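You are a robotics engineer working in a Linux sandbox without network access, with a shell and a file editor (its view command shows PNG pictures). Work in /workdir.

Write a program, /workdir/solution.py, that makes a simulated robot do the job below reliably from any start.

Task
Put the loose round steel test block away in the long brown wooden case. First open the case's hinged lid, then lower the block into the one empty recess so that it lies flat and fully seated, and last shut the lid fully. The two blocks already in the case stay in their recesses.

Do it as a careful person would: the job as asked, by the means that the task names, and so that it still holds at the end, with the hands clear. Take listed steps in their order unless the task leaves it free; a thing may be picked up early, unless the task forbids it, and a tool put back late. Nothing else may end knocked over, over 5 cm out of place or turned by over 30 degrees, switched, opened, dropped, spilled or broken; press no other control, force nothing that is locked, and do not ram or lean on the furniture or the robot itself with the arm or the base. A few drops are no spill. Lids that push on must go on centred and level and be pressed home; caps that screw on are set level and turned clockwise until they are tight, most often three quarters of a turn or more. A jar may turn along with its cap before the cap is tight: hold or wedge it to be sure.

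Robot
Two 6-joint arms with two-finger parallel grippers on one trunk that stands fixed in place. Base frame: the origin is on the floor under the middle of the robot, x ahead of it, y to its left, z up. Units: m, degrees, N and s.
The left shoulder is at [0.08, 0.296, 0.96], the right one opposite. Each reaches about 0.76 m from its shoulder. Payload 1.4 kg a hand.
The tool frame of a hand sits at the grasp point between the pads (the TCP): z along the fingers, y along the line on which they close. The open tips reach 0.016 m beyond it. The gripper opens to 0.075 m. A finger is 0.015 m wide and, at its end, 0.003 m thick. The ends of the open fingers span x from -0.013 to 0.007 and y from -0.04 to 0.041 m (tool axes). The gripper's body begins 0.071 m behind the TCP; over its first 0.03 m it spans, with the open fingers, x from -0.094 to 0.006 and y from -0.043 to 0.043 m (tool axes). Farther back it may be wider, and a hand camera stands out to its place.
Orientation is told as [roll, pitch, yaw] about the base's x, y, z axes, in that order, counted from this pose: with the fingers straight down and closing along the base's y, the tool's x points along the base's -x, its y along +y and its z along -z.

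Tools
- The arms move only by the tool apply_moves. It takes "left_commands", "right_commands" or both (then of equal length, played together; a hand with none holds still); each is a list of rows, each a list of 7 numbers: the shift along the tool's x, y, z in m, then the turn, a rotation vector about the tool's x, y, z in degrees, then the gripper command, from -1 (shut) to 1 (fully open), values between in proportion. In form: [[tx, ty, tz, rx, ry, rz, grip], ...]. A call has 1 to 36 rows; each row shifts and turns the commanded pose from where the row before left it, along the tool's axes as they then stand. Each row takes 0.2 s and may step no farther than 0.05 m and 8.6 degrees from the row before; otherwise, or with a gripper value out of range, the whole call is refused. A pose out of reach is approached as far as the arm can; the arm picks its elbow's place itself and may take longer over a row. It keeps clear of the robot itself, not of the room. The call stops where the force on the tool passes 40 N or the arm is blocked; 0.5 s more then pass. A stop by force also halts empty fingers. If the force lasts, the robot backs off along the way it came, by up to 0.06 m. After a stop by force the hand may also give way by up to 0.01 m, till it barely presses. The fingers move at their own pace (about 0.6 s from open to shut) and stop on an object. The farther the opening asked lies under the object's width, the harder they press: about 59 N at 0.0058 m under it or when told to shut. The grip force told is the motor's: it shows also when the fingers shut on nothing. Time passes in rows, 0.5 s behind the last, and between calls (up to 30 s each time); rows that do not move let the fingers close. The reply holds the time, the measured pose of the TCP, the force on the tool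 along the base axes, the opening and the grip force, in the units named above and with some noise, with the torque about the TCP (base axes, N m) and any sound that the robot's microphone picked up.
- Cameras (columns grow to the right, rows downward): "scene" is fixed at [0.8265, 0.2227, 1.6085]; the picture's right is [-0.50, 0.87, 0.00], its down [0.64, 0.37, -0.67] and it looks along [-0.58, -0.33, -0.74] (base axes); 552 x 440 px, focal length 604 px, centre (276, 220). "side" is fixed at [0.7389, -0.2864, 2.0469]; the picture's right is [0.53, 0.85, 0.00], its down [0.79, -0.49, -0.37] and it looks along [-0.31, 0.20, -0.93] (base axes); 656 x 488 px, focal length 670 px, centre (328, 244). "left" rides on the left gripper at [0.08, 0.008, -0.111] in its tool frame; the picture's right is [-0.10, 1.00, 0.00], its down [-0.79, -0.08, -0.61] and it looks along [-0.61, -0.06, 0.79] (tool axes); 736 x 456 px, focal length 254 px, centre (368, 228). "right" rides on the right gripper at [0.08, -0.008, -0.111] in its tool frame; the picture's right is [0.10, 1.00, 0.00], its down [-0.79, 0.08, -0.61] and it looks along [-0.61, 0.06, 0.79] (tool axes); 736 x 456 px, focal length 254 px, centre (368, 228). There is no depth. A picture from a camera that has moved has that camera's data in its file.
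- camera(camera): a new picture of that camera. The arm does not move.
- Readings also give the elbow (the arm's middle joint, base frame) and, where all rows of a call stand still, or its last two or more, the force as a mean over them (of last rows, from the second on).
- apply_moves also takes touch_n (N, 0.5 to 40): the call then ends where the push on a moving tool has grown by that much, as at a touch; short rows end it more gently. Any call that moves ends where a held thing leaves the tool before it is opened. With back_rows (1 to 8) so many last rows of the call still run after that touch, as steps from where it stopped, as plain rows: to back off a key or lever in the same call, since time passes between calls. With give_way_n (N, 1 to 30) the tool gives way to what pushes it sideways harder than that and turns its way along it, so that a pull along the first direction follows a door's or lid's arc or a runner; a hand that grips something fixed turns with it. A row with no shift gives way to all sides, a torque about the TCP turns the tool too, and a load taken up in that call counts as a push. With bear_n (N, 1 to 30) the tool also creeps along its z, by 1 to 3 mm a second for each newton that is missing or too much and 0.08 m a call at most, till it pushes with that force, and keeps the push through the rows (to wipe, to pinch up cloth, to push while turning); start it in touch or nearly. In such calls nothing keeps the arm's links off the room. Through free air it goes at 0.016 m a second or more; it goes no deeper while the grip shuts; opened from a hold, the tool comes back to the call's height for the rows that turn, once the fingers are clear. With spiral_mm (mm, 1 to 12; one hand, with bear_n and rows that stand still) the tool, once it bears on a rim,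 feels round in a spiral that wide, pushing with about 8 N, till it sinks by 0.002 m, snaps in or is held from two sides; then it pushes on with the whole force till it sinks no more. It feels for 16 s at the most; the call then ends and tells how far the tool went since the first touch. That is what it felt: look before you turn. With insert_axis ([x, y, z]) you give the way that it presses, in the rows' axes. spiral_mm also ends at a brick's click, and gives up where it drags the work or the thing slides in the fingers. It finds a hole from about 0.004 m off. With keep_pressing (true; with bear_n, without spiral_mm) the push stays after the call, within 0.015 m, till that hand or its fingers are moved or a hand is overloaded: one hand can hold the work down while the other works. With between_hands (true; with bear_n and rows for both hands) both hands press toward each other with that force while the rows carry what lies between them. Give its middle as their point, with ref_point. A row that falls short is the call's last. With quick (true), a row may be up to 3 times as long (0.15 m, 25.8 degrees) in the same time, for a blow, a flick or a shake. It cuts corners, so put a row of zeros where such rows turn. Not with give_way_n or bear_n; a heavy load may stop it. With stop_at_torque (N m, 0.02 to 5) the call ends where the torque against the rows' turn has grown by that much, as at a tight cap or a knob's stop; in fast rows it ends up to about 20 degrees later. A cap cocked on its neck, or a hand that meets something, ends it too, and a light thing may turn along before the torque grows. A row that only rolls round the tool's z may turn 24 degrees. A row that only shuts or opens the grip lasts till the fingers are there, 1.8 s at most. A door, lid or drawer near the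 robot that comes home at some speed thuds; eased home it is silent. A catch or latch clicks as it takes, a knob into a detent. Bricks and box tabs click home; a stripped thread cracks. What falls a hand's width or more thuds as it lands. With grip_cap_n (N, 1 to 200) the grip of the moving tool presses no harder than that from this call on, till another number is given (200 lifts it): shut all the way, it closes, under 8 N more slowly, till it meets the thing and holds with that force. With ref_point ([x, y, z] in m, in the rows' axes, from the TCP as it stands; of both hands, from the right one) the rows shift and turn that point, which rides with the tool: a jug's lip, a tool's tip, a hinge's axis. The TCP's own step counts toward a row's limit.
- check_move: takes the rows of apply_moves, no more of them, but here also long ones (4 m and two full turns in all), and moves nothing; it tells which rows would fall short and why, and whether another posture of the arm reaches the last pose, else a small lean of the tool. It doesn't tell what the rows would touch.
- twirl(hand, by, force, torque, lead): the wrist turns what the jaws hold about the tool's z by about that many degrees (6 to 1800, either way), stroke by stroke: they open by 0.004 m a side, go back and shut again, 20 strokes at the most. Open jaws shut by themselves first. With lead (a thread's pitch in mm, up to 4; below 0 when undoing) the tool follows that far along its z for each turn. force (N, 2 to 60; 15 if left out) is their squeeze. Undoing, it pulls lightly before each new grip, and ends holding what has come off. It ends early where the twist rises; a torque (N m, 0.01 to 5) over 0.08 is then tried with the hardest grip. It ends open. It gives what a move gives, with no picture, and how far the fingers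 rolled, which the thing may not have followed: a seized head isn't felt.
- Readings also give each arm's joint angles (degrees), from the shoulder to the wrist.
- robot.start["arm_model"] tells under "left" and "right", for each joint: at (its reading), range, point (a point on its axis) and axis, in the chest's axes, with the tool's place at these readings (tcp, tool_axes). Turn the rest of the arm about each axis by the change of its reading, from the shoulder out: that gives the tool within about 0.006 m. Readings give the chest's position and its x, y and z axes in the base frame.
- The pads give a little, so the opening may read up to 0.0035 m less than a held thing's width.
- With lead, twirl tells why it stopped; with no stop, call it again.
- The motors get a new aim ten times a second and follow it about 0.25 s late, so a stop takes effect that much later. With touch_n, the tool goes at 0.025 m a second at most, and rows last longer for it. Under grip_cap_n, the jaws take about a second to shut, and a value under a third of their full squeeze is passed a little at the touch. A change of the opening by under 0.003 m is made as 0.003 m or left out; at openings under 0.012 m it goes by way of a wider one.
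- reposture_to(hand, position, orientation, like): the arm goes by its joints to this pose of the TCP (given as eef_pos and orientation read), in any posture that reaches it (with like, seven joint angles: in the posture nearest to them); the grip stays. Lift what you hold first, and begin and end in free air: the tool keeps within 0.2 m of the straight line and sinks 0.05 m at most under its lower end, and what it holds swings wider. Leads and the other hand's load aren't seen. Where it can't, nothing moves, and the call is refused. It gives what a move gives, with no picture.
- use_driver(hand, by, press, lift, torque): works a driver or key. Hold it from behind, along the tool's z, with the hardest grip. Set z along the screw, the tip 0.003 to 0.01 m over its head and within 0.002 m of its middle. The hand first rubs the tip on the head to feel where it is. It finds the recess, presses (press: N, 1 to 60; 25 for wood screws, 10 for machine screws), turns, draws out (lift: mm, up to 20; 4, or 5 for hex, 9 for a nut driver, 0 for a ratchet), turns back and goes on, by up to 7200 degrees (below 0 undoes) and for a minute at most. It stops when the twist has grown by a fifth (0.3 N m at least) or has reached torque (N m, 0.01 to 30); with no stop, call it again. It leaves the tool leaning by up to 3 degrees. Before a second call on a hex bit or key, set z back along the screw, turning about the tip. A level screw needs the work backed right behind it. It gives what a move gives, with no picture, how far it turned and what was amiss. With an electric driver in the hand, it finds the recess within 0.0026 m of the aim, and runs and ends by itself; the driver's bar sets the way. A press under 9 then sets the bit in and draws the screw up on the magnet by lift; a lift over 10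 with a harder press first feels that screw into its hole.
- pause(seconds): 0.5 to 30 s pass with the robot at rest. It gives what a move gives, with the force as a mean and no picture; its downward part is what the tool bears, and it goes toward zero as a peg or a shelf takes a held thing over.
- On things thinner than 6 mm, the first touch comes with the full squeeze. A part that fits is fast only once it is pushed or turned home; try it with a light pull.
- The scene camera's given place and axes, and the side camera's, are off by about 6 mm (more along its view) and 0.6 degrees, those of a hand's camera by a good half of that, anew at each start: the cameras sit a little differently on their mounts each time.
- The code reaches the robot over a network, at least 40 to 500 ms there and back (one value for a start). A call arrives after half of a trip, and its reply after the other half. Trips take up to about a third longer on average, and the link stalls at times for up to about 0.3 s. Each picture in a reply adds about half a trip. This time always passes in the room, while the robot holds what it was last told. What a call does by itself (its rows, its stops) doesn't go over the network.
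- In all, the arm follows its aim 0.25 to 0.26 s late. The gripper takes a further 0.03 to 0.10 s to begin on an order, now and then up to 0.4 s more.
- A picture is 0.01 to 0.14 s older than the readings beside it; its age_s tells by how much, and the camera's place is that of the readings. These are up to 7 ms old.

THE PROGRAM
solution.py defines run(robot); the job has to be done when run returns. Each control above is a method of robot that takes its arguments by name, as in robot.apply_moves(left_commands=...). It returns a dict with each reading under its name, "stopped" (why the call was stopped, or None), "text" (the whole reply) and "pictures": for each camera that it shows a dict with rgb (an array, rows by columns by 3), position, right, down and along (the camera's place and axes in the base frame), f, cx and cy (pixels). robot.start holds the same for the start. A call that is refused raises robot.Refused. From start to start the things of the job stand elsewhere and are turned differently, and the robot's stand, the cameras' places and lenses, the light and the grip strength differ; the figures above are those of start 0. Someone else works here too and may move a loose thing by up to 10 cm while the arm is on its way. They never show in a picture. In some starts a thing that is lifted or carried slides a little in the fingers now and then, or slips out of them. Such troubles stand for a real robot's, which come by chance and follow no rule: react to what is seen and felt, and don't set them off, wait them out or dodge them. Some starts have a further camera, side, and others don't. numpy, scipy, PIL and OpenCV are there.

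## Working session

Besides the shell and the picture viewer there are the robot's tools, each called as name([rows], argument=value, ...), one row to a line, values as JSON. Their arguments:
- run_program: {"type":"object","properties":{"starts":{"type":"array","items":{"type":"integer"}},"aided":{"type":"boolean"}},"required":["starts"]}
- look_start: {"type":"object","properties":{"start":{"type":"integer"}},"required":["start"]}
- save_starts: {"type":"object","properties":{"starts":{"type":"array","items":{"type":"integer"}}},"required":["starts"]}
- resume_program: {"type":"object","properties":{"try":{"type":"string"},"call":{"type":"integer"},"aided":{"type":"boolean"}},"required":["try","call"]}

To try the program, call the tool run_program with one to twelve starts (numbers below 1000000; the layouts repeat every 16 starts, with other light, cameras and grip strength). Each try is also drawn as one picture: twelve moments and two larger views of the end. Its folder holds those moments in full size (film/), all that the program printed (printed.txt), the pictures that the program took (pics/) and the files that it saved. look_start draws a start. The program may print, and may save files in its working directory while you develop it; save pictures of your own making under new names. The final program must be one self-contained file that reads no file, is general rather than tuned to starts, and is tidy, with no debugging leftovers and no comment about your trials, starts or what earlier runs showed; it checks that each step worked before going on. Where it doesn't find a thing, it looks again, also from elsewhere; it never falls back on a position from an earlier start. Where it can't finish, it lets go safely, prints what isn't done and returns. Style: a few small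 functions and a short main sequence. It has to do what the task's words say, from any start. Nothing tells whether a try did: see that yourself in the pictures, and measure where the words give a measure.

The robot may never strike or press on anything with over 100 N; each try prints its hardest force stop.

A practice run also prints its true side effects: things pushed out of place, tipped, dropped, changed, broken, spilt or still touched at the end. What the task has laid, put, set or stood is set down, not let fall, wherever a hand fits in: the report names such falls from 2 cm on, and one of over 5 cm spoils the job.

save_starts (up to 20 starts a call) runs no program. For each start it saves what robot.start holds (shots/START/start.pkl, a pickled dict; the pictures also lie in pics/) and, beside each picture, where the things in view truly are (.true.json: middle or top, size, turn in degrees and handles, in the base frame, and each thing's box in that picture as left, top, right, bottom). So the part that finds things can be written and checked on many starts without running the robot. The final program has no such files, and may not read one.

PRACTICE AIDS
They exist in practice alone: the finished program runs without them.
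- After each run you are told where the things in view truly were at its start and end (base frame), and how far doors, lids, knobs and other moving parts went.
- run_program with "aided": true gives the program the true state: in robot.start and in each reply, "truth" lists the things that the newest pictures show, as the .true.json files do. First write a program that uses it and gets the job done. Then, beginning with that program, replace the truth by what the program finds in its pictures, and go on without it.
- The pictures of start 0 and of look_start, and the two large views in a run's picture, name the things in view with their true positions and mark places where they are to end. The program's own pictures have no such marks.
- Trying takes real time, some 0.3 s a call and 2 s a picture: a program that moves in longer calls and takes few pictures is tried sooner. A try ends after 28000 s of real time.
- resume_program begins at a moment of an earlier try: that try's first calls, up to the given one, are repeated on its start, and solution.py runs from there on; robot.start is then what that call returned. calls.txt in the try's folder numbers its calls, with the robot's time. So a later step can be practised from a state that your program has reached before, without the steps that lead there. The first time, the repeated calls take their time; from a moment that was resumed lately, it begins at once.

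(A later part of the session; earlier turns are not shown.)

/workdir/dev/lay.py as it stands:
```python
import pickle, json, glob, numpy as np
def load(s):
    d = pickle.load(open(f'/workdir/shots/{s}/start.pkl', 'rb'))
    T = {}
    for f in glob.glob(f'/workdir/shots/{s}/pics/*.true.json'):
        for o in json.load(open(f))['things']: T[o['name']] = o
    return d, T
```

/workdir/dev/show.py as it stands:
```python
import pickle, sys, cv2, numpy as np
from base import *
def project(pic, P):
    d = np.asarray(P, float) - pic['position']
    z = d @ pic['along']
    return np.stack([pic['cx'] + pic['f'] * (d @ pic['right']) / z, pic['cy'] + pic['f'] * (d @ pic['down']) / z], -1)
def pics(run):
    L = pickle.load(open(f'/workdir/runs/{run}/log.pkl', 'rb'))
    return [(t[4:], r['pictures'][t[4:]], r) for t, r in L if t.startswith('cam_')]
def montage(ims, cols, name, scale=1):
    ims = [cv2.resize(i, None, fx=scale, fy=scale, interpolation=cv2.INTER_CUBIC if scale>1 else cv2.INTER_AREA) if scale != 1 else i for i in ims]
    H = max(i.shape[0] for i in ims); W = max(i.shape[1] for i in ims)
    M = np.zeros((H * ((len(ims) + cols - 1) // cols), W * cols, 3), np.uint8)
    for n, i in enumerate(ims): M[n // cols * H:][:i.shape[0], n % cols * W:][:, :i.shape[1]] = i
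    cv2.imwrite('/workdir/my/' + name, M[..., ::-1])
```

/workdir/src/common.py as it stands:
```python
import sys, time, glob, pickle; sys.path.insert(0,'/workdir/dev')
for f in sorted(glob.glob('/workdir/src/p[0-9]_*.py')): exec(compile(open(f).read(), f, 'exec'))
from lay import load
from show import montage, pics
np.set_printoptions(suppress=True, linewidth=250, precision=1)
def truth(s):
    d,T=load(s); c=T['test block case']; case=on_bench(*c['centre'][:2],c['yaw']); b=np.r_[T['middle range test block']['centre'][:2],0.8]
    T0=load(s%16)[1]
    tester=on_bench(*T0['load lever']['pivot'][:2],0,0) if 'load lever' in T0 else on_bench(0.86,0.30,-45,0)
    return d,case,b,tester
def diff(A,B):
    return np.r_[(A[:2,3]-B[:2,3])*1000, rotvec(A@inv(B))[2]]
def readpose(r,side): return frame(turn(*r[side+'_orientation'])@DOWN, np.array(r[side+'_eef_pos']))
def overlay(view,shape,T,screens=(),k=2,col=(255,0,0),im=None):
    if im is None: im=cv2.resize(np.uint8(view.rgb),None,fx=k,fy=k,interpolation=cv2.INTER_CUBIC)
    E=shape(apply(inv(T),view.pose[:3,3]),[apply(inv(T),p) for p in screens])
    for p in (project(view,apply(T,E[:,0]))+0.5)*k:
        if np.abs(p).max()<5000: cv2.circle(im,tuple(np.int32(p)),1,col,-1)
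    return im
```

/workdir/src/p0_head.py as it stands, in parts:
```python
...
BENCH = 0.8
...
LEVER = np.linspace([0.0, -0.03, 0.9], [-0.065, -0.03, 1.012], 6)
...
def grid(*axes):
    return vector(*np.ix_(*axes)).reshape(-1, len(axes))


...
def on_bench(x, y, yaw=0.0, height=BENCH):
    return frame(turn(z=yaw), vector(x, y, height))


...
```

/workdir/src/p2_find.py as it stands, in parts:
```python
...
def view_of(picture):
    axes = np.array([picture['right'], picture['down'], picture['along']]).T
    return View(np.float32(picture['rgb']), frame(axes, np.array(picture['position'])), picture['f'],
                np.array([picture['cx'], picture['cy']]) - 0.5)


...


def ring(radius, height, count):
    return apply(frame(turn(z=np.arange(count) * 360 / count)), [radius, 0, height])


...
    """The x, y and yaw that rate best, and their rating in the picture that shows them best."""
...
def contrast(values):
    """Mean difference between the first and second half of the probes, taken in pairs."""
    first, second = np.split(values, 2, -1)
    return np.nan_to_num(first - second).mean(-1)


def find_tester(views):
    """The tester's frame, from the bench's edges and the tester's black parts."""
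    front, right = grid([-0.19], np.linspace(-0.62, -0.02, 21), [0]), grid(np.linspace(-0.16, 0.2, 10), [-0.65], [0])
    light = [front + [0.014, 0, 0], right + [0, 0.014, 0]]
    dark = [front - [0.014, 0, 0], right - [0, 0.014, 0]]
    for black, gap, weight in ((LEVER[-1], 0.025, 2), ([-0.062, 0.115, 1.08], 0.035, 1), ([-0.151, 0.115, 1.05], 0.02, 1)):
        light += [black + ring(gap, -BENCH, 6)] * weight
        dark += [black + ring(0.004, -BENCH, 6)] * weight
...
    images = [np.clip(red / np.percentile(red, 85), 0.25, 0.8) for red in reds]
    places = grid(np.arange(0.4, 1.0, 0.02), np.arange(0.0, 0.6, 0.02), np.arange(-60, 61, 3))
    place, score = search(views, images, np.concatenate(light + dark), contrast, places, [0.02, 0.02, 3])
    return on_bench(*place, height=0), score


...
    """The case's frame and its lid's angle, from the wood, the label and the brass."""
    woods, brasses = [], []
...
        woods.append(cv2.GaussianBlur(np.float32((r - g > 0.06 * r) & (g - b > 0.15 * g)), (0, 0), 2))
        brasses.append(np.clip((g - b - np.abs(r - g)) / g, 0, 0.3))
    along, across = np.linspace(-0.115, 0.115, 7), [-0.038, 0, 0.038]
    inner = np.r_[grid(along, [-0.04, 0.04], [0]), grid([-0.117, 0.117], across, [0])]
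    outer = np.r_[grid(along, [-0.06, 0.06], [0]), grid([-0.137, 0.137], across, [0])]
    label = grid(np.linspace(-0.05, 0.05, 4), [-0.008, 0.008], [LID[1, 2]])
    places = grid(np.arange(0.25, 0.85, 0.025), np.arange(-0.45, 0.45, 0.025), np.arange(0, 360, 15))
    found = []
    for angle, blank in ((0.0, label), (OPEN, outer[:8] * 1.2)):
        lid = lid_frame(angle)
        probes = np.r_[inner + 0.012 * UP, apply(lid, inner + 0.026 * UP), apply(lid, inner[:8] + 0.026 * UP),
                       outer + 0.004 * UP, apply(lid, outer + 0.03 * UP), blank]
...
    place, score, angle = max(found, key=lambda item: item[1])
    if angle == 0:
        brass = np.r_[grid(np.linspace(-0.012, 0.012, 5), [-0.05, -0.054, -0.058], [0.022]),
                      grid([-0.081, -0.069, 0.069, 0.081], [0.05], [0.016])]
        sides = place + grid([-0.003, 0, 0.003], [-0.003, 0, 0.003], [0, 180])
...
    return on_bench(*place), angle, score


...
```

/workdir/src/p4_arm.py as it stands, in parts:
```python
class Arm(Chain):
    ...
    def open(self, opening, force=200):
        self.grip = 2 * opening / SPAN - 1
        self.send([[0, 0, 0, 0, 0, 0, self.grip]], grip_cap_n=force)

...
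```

View /workdir/my/a.png

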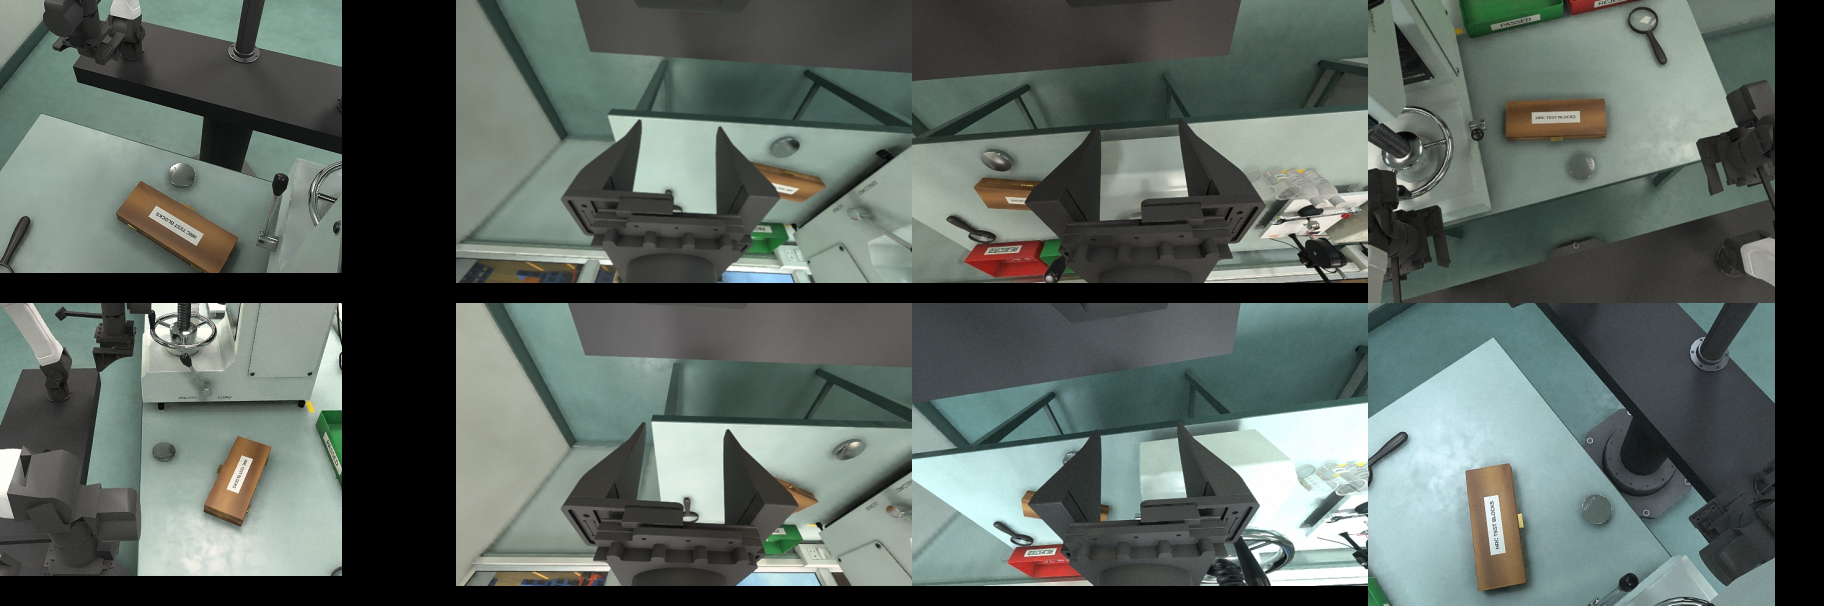

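```bash
cd /workdir/src && sed -i 's/on_bench(0.86,0.30,-45,0)/on_bench(0.825,0.195,-45,0)/' common.py && python3 - <<'EOF'
s=open('p2_find.py').read()
a=s.index("def find_tester"); b=s.index("def find_case")
s=s[:a]+'''def find_tester(fixed, moving):
    """The tester's frame, from the edges of the bench and the tester's black parts."""
    front, right = grid([-0.19], np.linspace(-0.62, -0.02, 21), [0]), grid(np.linspace(-0.16, 0.2, 10), [-0.65], [0])
    pairs = [np.stack([edge + inward, edge - inward], 1) for edge, inward in ((front, [0.014, 0, 0]), (right, [0, 0.014, 0]))]
    for black, gap in [(LEVER[-1], 0.024)] * 2 + [([-0.062, 0.115, 1.08], 0.035), ([-0.151, 0.115, 1.05], 0.02)]:
        pairs.append(black + np.stack([ring(gap, -BENCH, 6), ring(0.005, -BENCH, 6)], 1))
    probes = np.concatenate(pairs).transpose(1, 0, 2).reshape(-1, 3)
    on_edge = np.tile(np.arange(len(probes) // 2) < len(front) + len(right), 2)

    def judge(values):
        return contrast(np.clip(np.where(on_edge, values - 0.5, values - 0.25) / 0.3, 0, 1))

    places = grid(np.arange(0.4, 1.0, 0.02), np.arange(0.0, 0.6, 0.02), np.arange(-60, 61, 3))
    for views in (fixed + moving, fixed):
        reds = [colours(view, 1.5)[..., 0] for view in views]
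        place, score = search(views, [red / np.percentile(red, 85) for red in reds], probes, judge, places, [0.01, 0.01, 1])
        places = place + grid(*[np.arange(-3, 4)] * 3) * [0.008, 0.008, 1]
    return on_bench(*place, height=0), score


'''+s[b:]
open('p2_find.py','w').write(s)
EOF
cat > t_tester.py <<'EOF'
exec(open('common.py').read())
for s in range(int(sys.argv[1]),56,2):
    d,case,b,tester=truth(s); out=[]; t=time.time(); V={k:view_of(p) for k,p in d['pictures'].items()}
    for cams in (['scene'],['scene','side']):
        P=[V[c] for c in cams]
        T,q=find_tester(P,[V['left'],V['right']]); C,a,qc=find_case(P)
        out+=[*diff(T,tester),q,*diff(C,case),a,qc]
    print(s,*out)
EOF
(python3 t_tester.py 0 > o1.txt & python3 t_tester.py 1 > o2.txt; wait); python3 -c "
import numpy as np; np.set_printoptions(suppress=True,precision=2,linewidth=200)
A=np.r_[np.loadtxt('o1.txt'),np.loadtxt('o2.txt')]
for o in (1,10):
    B=A[:,o:o+9]; rel=B[:,:2]-B[:,4:6]
    print('median',np.median(B,0),'rel',np.median(rel,0),np.percentile(np.abs(rel-np.median(rel,0)),90,axis=0)); print('min q',B[:,3].min(),B[:,8].min())
    bad=(np.abs(rel).max(1)>20)|(np.abs(B[:,2])>3)|(np.abs(B[:,6])>3)|(B[:,7]>0); print(np.c_[A[bad,0],B[bad]])
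"
```

```text
median [ 5.5  -3.5  -0.12  0.47  1.75  1.17  0.    0.    0.86] rel [ 4.42 -3.33] [13.83 54.92]
min q 0.11578317 0.6237518
[[   8.      7.     82.33    0.63    0.43   16.17   -9.67    1.      0.      0.64]
 [  10.     -8.33  -22.      0.17    0.49  -19.67   -0.83   -1.      0.      0.7 ]
 [  14.     11.    -16.      0.7     0.37    2.17    6.5    -0.5     0.      0.87]
 [  18.   -425.67 -204.33   87.5     0.29   -4.5     1.83    0.5     0.      0.9 ]
 [  22.     11.    -20.33   -0.03    0.36   -3.67    4.67   -1.5     0.      0.74]
 [  32.    -16.67   24.67    0.33    0.39    3.67    8.5     0.5     0.      0.88]
 [  34.     -6.67   18.      2.57    0.32   -3.67   -6.5     0.      0.      0.92]
 [  15.     -3.33   22.67    1.87    0.42    6.5    -5.33    0.      0.      0.67]
 [  17.     -4.67  150.67   -0.97    0.26   -4.83   -8.83    0.      0.      0.91]
 [  31.     -6.    101.     -1.2     0.38  -12.67    6.33    0.      0.      0.65]
 [  39.      7.67   75.33    0.83    0.59    8.83    0.17    1.5     0.      0.85]
 [  43.      9.67  -11.67    1.57    0.34   14.17   13.33    0.5     0.      0.89]
 [  53.     12.    -15.      0.9     0.39    9.83   10.     -1.      0.      0.69]
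 [  55.     37.33   84.     -5.77    0.12   -1.17    8.5    -0.      0.      0.94]]
median [ 4.5  -4.67 -0.12  0.52  0.    1.5   0.    0.    0.92] rel [ 4.08 -3.42] [ 7.17 10.83]
min q 0.3691097 0.6231211
[]
```

```bash
cd /workdir/src; ls -la; wc -l p*.py; cat p0_head.py p1_chain.py
```

```text
total 112
drwxr-xr-x 2 agent agent 4096 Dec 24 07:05 .
drwxr-xr-x 9 agent agent 4096 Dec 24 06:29 ..
-rw-r--r-- 1 agent agent 1150 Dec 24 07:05 common.py
-rw-r--r-- 1 agent agent  961 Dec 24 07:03 dbg.py
-rw-r--r-- 1 agent agent 7892 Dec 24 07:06 o1.txt
-rw-r--r-- 1 agent agent 7711 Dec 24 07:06 o2.txt
-rw-r--r-- 1 agent agent 3662 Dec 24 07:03 p0_head.py
-rw-r--r-- 1 agent agent 4425 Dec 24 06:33 p1_chain.py
-rw-r--r-- 1 agent agent 5875 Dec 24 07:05 p2_find.py
-rw-r--r-- 1 agent agent 4887 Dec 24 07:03 p3_fit.py
-rw-r--r-- 1 agent agent 4752 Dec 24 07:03 p4_arm.py
-rw-r--r-- 1 agent agent  874 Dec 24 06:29 t_balls.py
-rw-r--r-- 1 agent agent 1461 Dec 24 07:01 t_block.py
-rw-r--r-- 1 agent agent  339 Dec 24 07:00 t_block2.py
-rw-r--r-- 1 agent agent  734 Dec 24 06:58 t_find.py
-rw-r--r-- 1 agent agent 1154 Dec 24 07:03 t_fing.py
-rw-r--r-- 1 agent agent 1915 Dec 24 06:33 t_plan.py
-rw-r--r-- 1 agent agent  808 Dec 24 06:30 t_plan2.py
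-rw-r--r-- 1 agent agent  791 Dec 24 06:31 t_plan3.py
-rw-r--r-- 1 agent agent 1081 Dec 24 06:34 t_plan4.py
-rw-r--r-- 1 agent agent  391 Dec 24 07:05 t_tester.py
-rw-r--r-- 1 agent agent  324 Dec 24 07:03 x_collect.py
  105 p0_head.py
   78 p1_chain.py
  115 p2_find.py
   99 p3_fit.py
   96 p4_arm.py
  493 total
"""Open the wooden case, seat the loose test block in it and shut the lid.

Poses are 4x4 matrices; lengths are in metres and angles in degrees. The case's frame
lies on the bench under its middle, with x along the case and y toward the hinge.
"""
from collections import namedtuple

import cv2
import numpy as np
from numpy.linalg import inv, norm
from scipy.spatial import ConvexHull
from scipy.spatial.transform import Rotation

BENCH = 0.8
UP = np.array([0.0, 0.0, 1.0])

# The case and the block.
BASE = np.array([[-0.125, -0.048, 0.0], [0.125, 0.048, 0.016]])
LID = np.array([[-0.125, -0.048, 0.016], [0.125, 0.048, 0.0325]])
LABEL = np.array([[-0.06, -0.015, 0.0324], [0.06, 0.015, 0.0325]])
HINGE = np.array([0.0, 0.049, 0.016])
TAB = np.array([0.0, -0.058, 0.022])
TAB_WIDTH, OPEN = 0.03, 105.0
RECESSES = np.array([[0.0, 0.0, 0.007], [-0.075, 0.0, 0.007], [0.075, 0.0, 0.007]])
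RADIUS, THICK = 0.032, 0.012

# Boxes round the hardness tester (from its lever's pivot) and round the robot's trunk.
LEVER = np.linspace([0.0, -0.03, 0.9], [-0.065, -0.03, 1.012], 6)
TESTER = [([-0.178, 0, 0.8], [0.36, 0.23, 0.95]), ([0.07, 0, 0.8], [0.36, 0.23, 1.5]),
          ([-0.13, -0.01, 1.24], [0.36, 0.23, 1.5]), ([-0.16, 0.017, 0.9], [0.04, 0.213, 1.012]),
          ([-0.163, 0.103, 1.0], [-0.139, 0.127, 1.085]), ([-0.1, 0.077, 1.0], [-0.024, 0.153, 1.3]),
          ([-0.2, -0.66, 0.0], [1.0, 1.0, BENCH]), *zip(LEVER - 0.014, LEVER + 0.014)]
TRUNK = [([-0.1, -0.45, 0.0], [0.145, 0.45, 0.89]), ([-0.08, -0.04, 0.8], [0.0, 0.04, 2.0])]

# The hand.
SPAN = 0.075
PAD = np.array([-0.001, 0.0, 0.009])
DOWN = np.diag([-1.0, 1.0, -1.0])
FINGER = [(0.0143, -0.004, 0.003), (-0.0035, -0.022, 0.006), (-0.046, -0.07, 0.027), (-0.06, -0.094, 0.027)]
PALM = np.array([[-0.094, -0.045, -0.11], [0.01, 0.045, -0.05]])
PLAY = np.array([0.16, 0.78, 0.42, 0.38, 0.27, 0.25])  # half the dead band that friction gives each joint


class Trouble(Exception):
    """A step cannot be done as things stand."""


# ---------------------------------------------------------------- geometry

def unit(v):
    return v / norm(v, axis=-1, keepdims=True)


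def dot(a, b):
    return np.sum(a * b, axis=-1)


def vector(*parts):
    return np.stack(np.broadcast_arrays(*parts), -1).astype(float)


def grid(*axes):
    return vector(*np.ix_(*axes)).reshape(-1, len(axes))


def spin(rotvec):
    flat = Rotation.from_rotvec(np.reshape(rotvec, (-1, 3)), degrees=True).as_matrix()
    return flat.reshape(np.shape(rotvec) + (3,))


def rotvec(T):
    return Rotation.from_matrix(T[:3, :3]).as_rotvec(degrees=True)


def turn(x=0.0, y=0.0, z=0.0):
    return spin(vector(0, 0, z)) @ spin(vector(0, y, 0)) @ spin(vector(x, 0, 0))


def frame(R=np.eye(3), at=np.zeros(3), anchor=np.zeros(3)):
    """The pose with axes R whose own point `anchor` lies at `at`."""
    origin = at - np.einsum('...ij,...j', R, anchor)
    T = np.tile(np.eye(4), origin.shape[:-1] + (1, 1)) if origin.ndim > 1 else np.eye(4)
    T[..., :3, :3], T[..., :3, 3] = R, origin
    return T


def apply(T, points):
    points = np.asarray(points, float)
    moved = np.atleast_2d(points) @ np.swapaxes(T[..., :3, :3], -1, -2) + T[..., None, :3, 3]
    return moved[..., 0, :] if points.ndim == 1 else moved


def on_bench(x, y, yaw=0.0, height=BENCH):
    return frame(turn(z=yaw), vector(x, y, height))


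def lid_frame(angle):
    return frame(turn(x=-np.asarray(angle)), HINGE, HINGE)


def box_distance(T, box, points):
    low, high = np.asarray(box)
    beyond = np.abs(apply(inv(T), points) - (low + high) / 2) - (high - low) / 2
    return norm(np.maximum(beyond, 0), axis=-1) + np.minimum(beyond.max(-1), 0)


# ---------------------------------------------------------------- the arms

class Chain:
    """Closed-form kinematics and the outer shape of one arm."""

    def __init__(self, start, side):
        model, used = start['arm_model'][side], [0, 1, 3, 4, 5, 6]
        chest = frame(np.array(start['chest axes']).T, np.array(start['chest position']))
        self.at = np.array(model['at'])[used]
        self.low, self.high = np.array(model['range'])[used].T
        self.point = P = apply(chest, np.array(model['point'])[used])
        self.axis = A = unit(np.array(model['axis'])[used] @ chest[:3, :3].T)
        self.rest = chest @ frame(spin(rotvec(np.array(model['tool_axes']).T)), np.array(model['tcp']))
        wrist, ahead = P[5] + A[5] * dot(P[4] - P[5], A[5]), np.cross(A[1], UP)
        self.wrist = apply(inv(self.rest), wrist)
        self.shoulder = dot(P[1] - P[0], ahead)
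        self.upper, self.fore = norm(P[2] - P[1]), norm(P[3] - P[2])
        self.neck = np.array([A[4], np.cross(A[4], A[1])]) @ (P[3] - wrist) * np.sign(A[4] @ ahead)
        self.sign = np.sign([A[0][2], 1, 1, 1, A[4] @ ahead, -A[5] @ self.rest[:3, 2]])
        self.zero = self.posture(self.rest)[0]

    def posture(self, T):
        """Raw joint angles for tool poses T, and points along the arm."""
        wrist, x, z = apply(T, self.wrist), T[..., :3, 0], T[..., :3, 2]
        ahead = unit((wrist - self.point[0]) * [1, 1, 0])
        across = np.cross(UP, ahead)
        roll = unit(np.cross(z, across))
        knuckle = wrist + self.neck[0] * roll + self.neck[1] * np.cross(roll, across)
        shoulder = np.r_[self.point[0, :2], self.point[1, 2]] + self.shoulder * ahead

        def dip(v):
            return np.arctan2(-v[..., 2], dot(v, ahead))

        span = norm(knuckle - shoulder, axis=-1)
        bend = (span ** 2 + self.upper ** 2 - self.fore ** 2) / (2 * span * self.upper)
        lift = dip(knuckle - shoulder) - np.arccos(np.clip(bend, -1, 1))
        elbow = shoulder + self.upper * (np.cos(lift)[..., None] * ahead - np.sin(lift)[..., None] * UP)
        fore = dip(knuckle - elbow)
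        raw = vector(np.arctan2(ahead[..., 1], ahead[..., 0]), lift, fore - lift, dip(roll) - fore,
                     np.arcsin(np.clip(dot(z, across), -1, 1)),
                     np.arctan2(dot(np.cross(roll, x), z), -dot(roll, x)))
        points = [*np.linspace(elbow, knuckle, 6), knuckle + 0.05 * roll, wrist + 0.04 * roll, wrist + 0.07 * roll]
        return np.degrees(raw), np.stack(points, -2)

    def joints(self, T):
        q = self.at + self.sign * (self.posture(T)[0] - self.zero)
        middle = (self.low + self.high) / 2
        return middle + (q - middle + 180) % 360 - 180

    def pose(self, q):
        T = np.eye(4)
        for axis, point, angle in zip(self.axis, self.point, (q - self.at).T):
            T = T @ frame(spin(np.multiply.outer(angle, axis)), point, point)
        return T @ self.rest

    def balls(self, T, opening):
        """Centres and radii of balls that fill the hand and forearm."""
        finger = [(0.003, -0.004, 0.001), (-0.02, -0.004, 0.001), (0, -0.014, 0.006), (-0.028, -0.014, 0.006),
                  (-0.004, -0.029, 0.01), (-0.04, -0.029, 0.01)] + [(x, -0.049, 0.015) for x in (-0.009, -0.044, -0.079)]
        hand = [(x, side * (opening / 2 + r), z, r) for x, z, r in finger for side in (-1, 1)]
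        hand += [(x, y, -0.072, 0.017) for x, y in grid([-0.009, -0.044, -0.079], [-0.03, 0, 0.03])]
        hand += [(-0.044, 0, z, 0.031) for z in (-0.11, -0.14, -0.17)]
        hand = np.array(hand + [(0.085, 0, -0.116, 0.02), (0.05, 0, -0.112, 0.012), (0.015, 0, -0.11, 0.012)])
        arm = self.posture(T)[1]
        return np.concatenate([apply(T, hand[:, :3]), arm], -2), np.r_[hand[:, 3], np.full(arm.shape[-2], 0.038)]

    def ease(self, T, boxes, opening=SPAN):
        """How freely poses T can be taken: 0 at a contact or a joint's limit, 1 with room to spare."""
        centres, radii = self.balls(T, opening)
        wanted = np.minimum(0.15 * norm(centres - apply(T, PAD)[..., None, :], axis=-1), 0.025)
        q = self.joints(T)
        bend = np.abs(self.posture(T)[0][..., 2])
        ease = np.minimum(np.minimum(q - self.low, self.high - q).min(-1) / 8, (bend - 12) / 25)
        for place, box in boxes:
            ease = np.minimum(ease, ((box_distance(place, box, centres) - radii) / wanted).min(-1))
        return ease
```

```bash
cd /workdir/src; cat p2_find.py p3_fit.py
```

```text
# ---------------------------------------------------------------- finding things

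View = namedtuple('View', 'rgb pose focal centre')


def view_of(picture):
    axes = np.array([picture['right'], picture['down'], picture['along']]).T
    return View(np.float32(picture['rgb']), frame(axes, np.array(picture['position'])), picture['f'],
                np.array([picture['cx'], picture['cy']]) - 0.5)


def project(view, points):
    local = apply(inv(view.pose), points)
    return view.focal * local[..., :2] / np.maximum(local[..., 2:], 1e-3) + view.centre


def sample(image, pixels):
    """The image's values at the pixels; NaN outside it."""
    flat = np.float32(np.clip(pixels, -9, 9999)).reshape(-1, pixels.shape[-2], 2)
    values = cv2.remap(np.float32(image), flat, None, cv2.INTER_LINEAR, borderValue=(np.nan,) * 4)
    return values.reshape(pixels.shape[:-1] + image.shape[2:])


def colours(view, blur=0.8):
    return cv2.GaussianBlur(view.rgb, (0, 0), blur) + 4


def ring(radius, height, count):
    return apply(frame(turn(z=np.arange(count) * 360 / count)), [radius, 0, height])


def rate(views, images, probes, judge, places):
    """What `judge` makes of each image's values at the probes, for each x, y and yaw."""
    points = apply(on_bench(*np.transpose(places)), probes)
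    return np.array([judge(sample(image, project(view, points))) for view, image in zip(views, images)])


def search(views, images, probes, judge, places, steps):
    """The x, y and yaw that rate best, and their rating in the picture that shows them best."""
    around = np.unique(grid(*[np.arange(-2, 3)] * 3) * steps, axis=0)
    for shrink in (2.5, 6, 15, 15):
        scores = np.hstack([rate(views, images, probes, judge, some)
                            for some in np.array_split(places, len(places) // 4000 + 1)])
        order = np.argsort(scores.sum(0))[-8:]
        best, places = places[order[-1]], (places[order, None] + around / shrink).reshape(-1, 3)
    return best, scores[:, order[-1]].max()


def contrast(values):
    """Mean difference between the first and second half of the probes, taken in pairs."""
    first, second = np.split(values, 2, -1)
    return np.nan_to_num(first - second).mean(-1)


def find_tester(fixed, moving):
    """The tester's frame, from the edges of the bench and the tester's black parts."""
    front, right = grid([-0.19], np.linspace(-0.62, -0.02, 21), [0]), grid(np.linspace(-0.16, 0.2, 10), [-0.65], [0])
    pairs = [np.stack([edge + inward, edge - inward], 1) for edge, inward in ((front, [0.014, 0, 0]), (right, [0, 0.014, 0]))]
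    for black, gap in [(LEVER[-1], 0.024)] * 2 + [([-0.062, 0.115, 1.08], 0.035), ([-0.151, 0.115, 1.05], 0.02)]:
        pairs.append(black + np.stack([ring(gap, -BENCH, 6), ring(0.005, -BENCH, 6)], 1))
    probes = np.concatenate(pairs).transpose(1, 0, 2).reshape(-1, 3)
    on_edge = np.tile(np.arange(len(probes) // 2) < len(front) + len(right), 2)

    def judge(values):
        return contrast(np.clip(np.where(on_edge, values - 0.5, values - 0.25) / 0.3, 0, 1))

    places = grid(np.arange(0.4, 1.0, 0.02), np.arange(0.0, 0.6, 0.02), np.arange(-60, 61, 3))
    for views in (fixed + moving, fixed):
        reds = [colours(view, 1.5)[..., 0] for view in views]
        place, score = search(views, [red / np.percentile(red, 85) for red in reds], probes, judge, places, [0.01, 0.01, 1])
        places = place + grid(*[np.arange(-3, 4)] * 3) * [0.008, 0.008, 1]
    return on_bench(*place, height=0), score


def find_case(views):
    """The case's frame and its lid's angle, from the wood, the label and the brass."""
    woods, brasses = [], []
    for r, g, b in (colours(view).transpose(2, 0, 1) for view in views):
        woods.append(cv2.GaussianBlur(np.float32((r - g > 0.06 * r) & (g - b > 0.15 * g)), (0, 0), 2))
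        brasses.append(np.clip((g - b - np.abs(r - g)) / g, 0, 0.3))
    along, across = np.linspace(-0.115, 0.115, 7), [-0.038, 0, 0.038]
    inner = np.r_[grid(along, [-0.04, 0.04], [0]), grid([-0.117, 0.117], across, [0])]
    outer = np.r_[grid(along, [-0.06, 0.06], [0]), grid([-0.137, 0.137], across, [0])]
    label = grid(np.linspace(-0.05, 0.05, 4), [-0.008, 0.008], [LID[1, 2]])
    places = grid(np.arange(0.25, 0.85, 0.025), np.arange(-0.45, 0.45, 0.025), np.arange(0, 360, 15))
    found = []
    for angle, blank in ((0.0, label), (OPEN, outer[:8] * 1.2)):
        lid = lid_frame(angle)
        probes = np.r_[inner + 0.012 * UP, apply(lid, inner + 0.026 * UP), apply(lid, inner[:8] + 0.026 * UP),
                       outer + 0.004 * UP, apply(lid, outer + 0.03 * UP), blank]
        found.append((*search(views, woods, probes, contrast, places, [0.025, 0.025, 15]), angle))
    place, score, angle = max(found, key=lambda item: item[1])
    if angle == 0:
        brass = np.r_[grid(np.linspace(-0.012, 0.012, 5), [-0.05, -0.054, -0.058], [0.022]),
                      grid([-0.081, -0.069, 0.069, 0.081], [0.05], [0.016])]
        sides = place + grid([-0.003, 0, 0.003], [-0.003, 0, 0.003], [0, 180])
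        place[2] = sides[rate(views, brasses, brass, lambda v: np.nan_to_num(v).mean(-1), sides).sum(0).argmax(), 2]
    return on_bench(*place), angle, score


def roundness(values):
    """High where the inner ring of probes stands out from a plain outer ring."""
    inner, outer, beyond = np.split(values, 3, -2)
    step = np.minimum(norm(inner - outer, axis=-1), 0.3).mean(-1)
    rough = np.minimum(norm(beyond - np.median(beyond, -2, keepdims=True), axis=-1), 0.4).mean(-1)
    return np.nan_to_num(step - rough * 0.5)


def find_block(views, places):
    images = [np.log(colours(view)) for view in views]
    probes = np.r_[ring(0.028, 0.008, 24), ring(0.039, 0.006, 24), ring(0.046, 0.006, 24)]
    place, score = search(views, images, probes, roundness, places, [0.006, 0.006, 0])
    return on_bench(*place), score


# ---------------------------------------------------------------- fitting outlines

def rounded(box, bevel):
    directions = unit(np.delete(grid(*[[-1, 0, 1]] * 3), 13, 0))
    return (grid(*(box + [[bevel], [-bevel]]).T)[:, None] + bevel * directions).reshape(-1, 3)


def finger_parts(opening, sections, margin=0.0):
    """Both fingers between the given cross-sections (z, front edge's x, thickness)."""
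    return [np.concatenate([grid([front - margin, 0.006 + margin], [-margin, thick + margin], [z + margin])
                            for z, front, thick in sections]) * [1, side, 1] + [0, side * opening / 2, 0]
            for side in (-1, 1)]


def outline(eye, parts, screens=()):
    """Place, direction and outward normal of points on the outline of convex parts."""
    cones, edges = [], []
    for corners in [*parts, *screens]:
        hull = ConvexHull(np.r_[[eye], corners])
        sides = (hull.simplices == 0).any(1)
        cones.append(hull.equations[sides])
        ends = hull.points[np.sort(hull.simplices[sides])[:, 1:]] if len(cones) <= len(parts) else []
        for (a, b), plane in zip(ends, cones[-1]):
            count = round(norm(unit(a - eye) - unit(b - eye)) / 0.012)
            edges += [(a + (b - a) * (i + 0.5) / count, unit(b - a), plane[:3]) for i in range(count)]
    edges = np.reshape(edges, (-1, 3, 3))
    for planes in cones:
        edges = edges[(edges[:, 0] @ planes[:, :3].T + planes[:, 3]).max(1) > -1e-6]
    return edges


def case_outline(eye, screens, angle):
    lid = lid_frame(angle)
    edges = outline(eye, [rounded(BASE, 0.0025), apply(lid, rounded(LID, 0.0025))], screens)
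    if apply(inv(lid), eye)[2] > LID[1, 2] + 0.03:
        edges = np.r_[edges, outline(eye, [apply(lid, grid(*LABEL.T))], screens) * [[1], [1], [-1]]]
    return edges


def block_outline(eye, screens):
    top = ring(RADIUS - 0.0005, THICK - 0.0005, 32)
    return np.r_[outline(eye, [top], screens), outline(eye, [np.r_[top, ring(RADIUS, 0.0005, 32)]], screens)]


def woodiness(view):
    red, green, _ = colours(view).transpose(2, 0, 1)
    return (red - green) / 8


def edge_strength(inside, outside, image):
    step = np.nan_to_num(inside - outside)
    return step if image.ndim == 2 else norm(step, axis=-1)


def fit(view, image, shape, guess, slack, screens=()):
    """Moves a shape from the guessed pose till its outline lies on the image's edges.

    `slack` says how far the guess may be off, in shift and in turn about the camera's line of sight.
    Returns the pose and the share of the outline in view that was found."""
    pivot = apply(view.pose, [0, 0, 0.14])

    def nudged(change):
        return frame(spin(change[3:]), pivot + change[:3], pivot) @ guess

    def edges_at(T):
        edges = shape(apply(inv(T), view.pose[:3, 3]), [apply(inv(T), part) for part in screens])
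        pixels, along, out = (project(view, apply(T, edges[:, 0] + 1e-3 * d)) for d in (0, edges[:, 1], edges[:, 2]))
        normals = unit(along - pixels + 1e-9)[:, ::-1] * [1, -1]
        normals *= np.sign(dot(normals, out - pixels))[:, None]
        seen = ((pixels > 3) & (pixels < np.array(image.shape[1::-1]) - 4)).all(1)
        return edges[seen, 0], pixels[seen], normals[seen]

    points, pixels, normals = edges_at(guess)
    if len(points) < 20:
        return guess, 0.0
    sideways = np.linspace(-2.5, 2.5, 27) * slack[0]
    shifts = grid(sideways, sideways, sideways[1::4]) @ view.pose[:3, :3].T
    pixels = project(view, apply(guess, points) + shifts[:, None])
    support = edge_strength(*(sample(image, pixels + d * normals) for d in (-3, 3)), image)
    change = np.r_[shifts[np.clip(support, -2, 2.5).sum(1).argmax()], 0, 0, 0]
    slack = np.repeat(slack, 3)
    for width in (12, 9, 7, 5, 4, 3, 3):
        points, pixels, normals = edges_at(nudged(change))
        if len(points) < 20:
            return guess, 0.0
        steps = np.arange(-width, width + 0.1, 0.5)
        strength = edge_strength(*(sample(image, pixels[:, None] + (steps[:, None] + d) * normals[:, None]) for d in (-1, 1)), image)
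        best = (strength * np.exp(-0.5 * (steps / width) ** 2)).argmax(1)[:, None]
        peak = np.take_along_axis(strength, best, 1)
        crest = np.maximum(strength - 0.6 * peak, 1e-9) * (np.abs(steps - steps[best]) <= 2)
        found = dot(pixels, normals) + crest @ steps / crest.sum(1)
        for _ in range(3):
            now, *nearby = (dot(project(view, apply(nudged(change + d), points)), normals) for d in (0, *np.diag(slack) / 100))
            J = (nearby - now) * 100
            weight = (peak[:, 0] > 1) / (1 + (5 * (found - now) / width) ** 2) ** 2 / (0.6 * width) ** 2
            change = change + slack * np.linalg.solve(J * weight @ J.T + np.eye(6), J * weight @ (found - now) - change / slack)
    return nudged(change), np.mean((peak[:, 0] > 1) & (np.abs(found - now) < 1.3))
```

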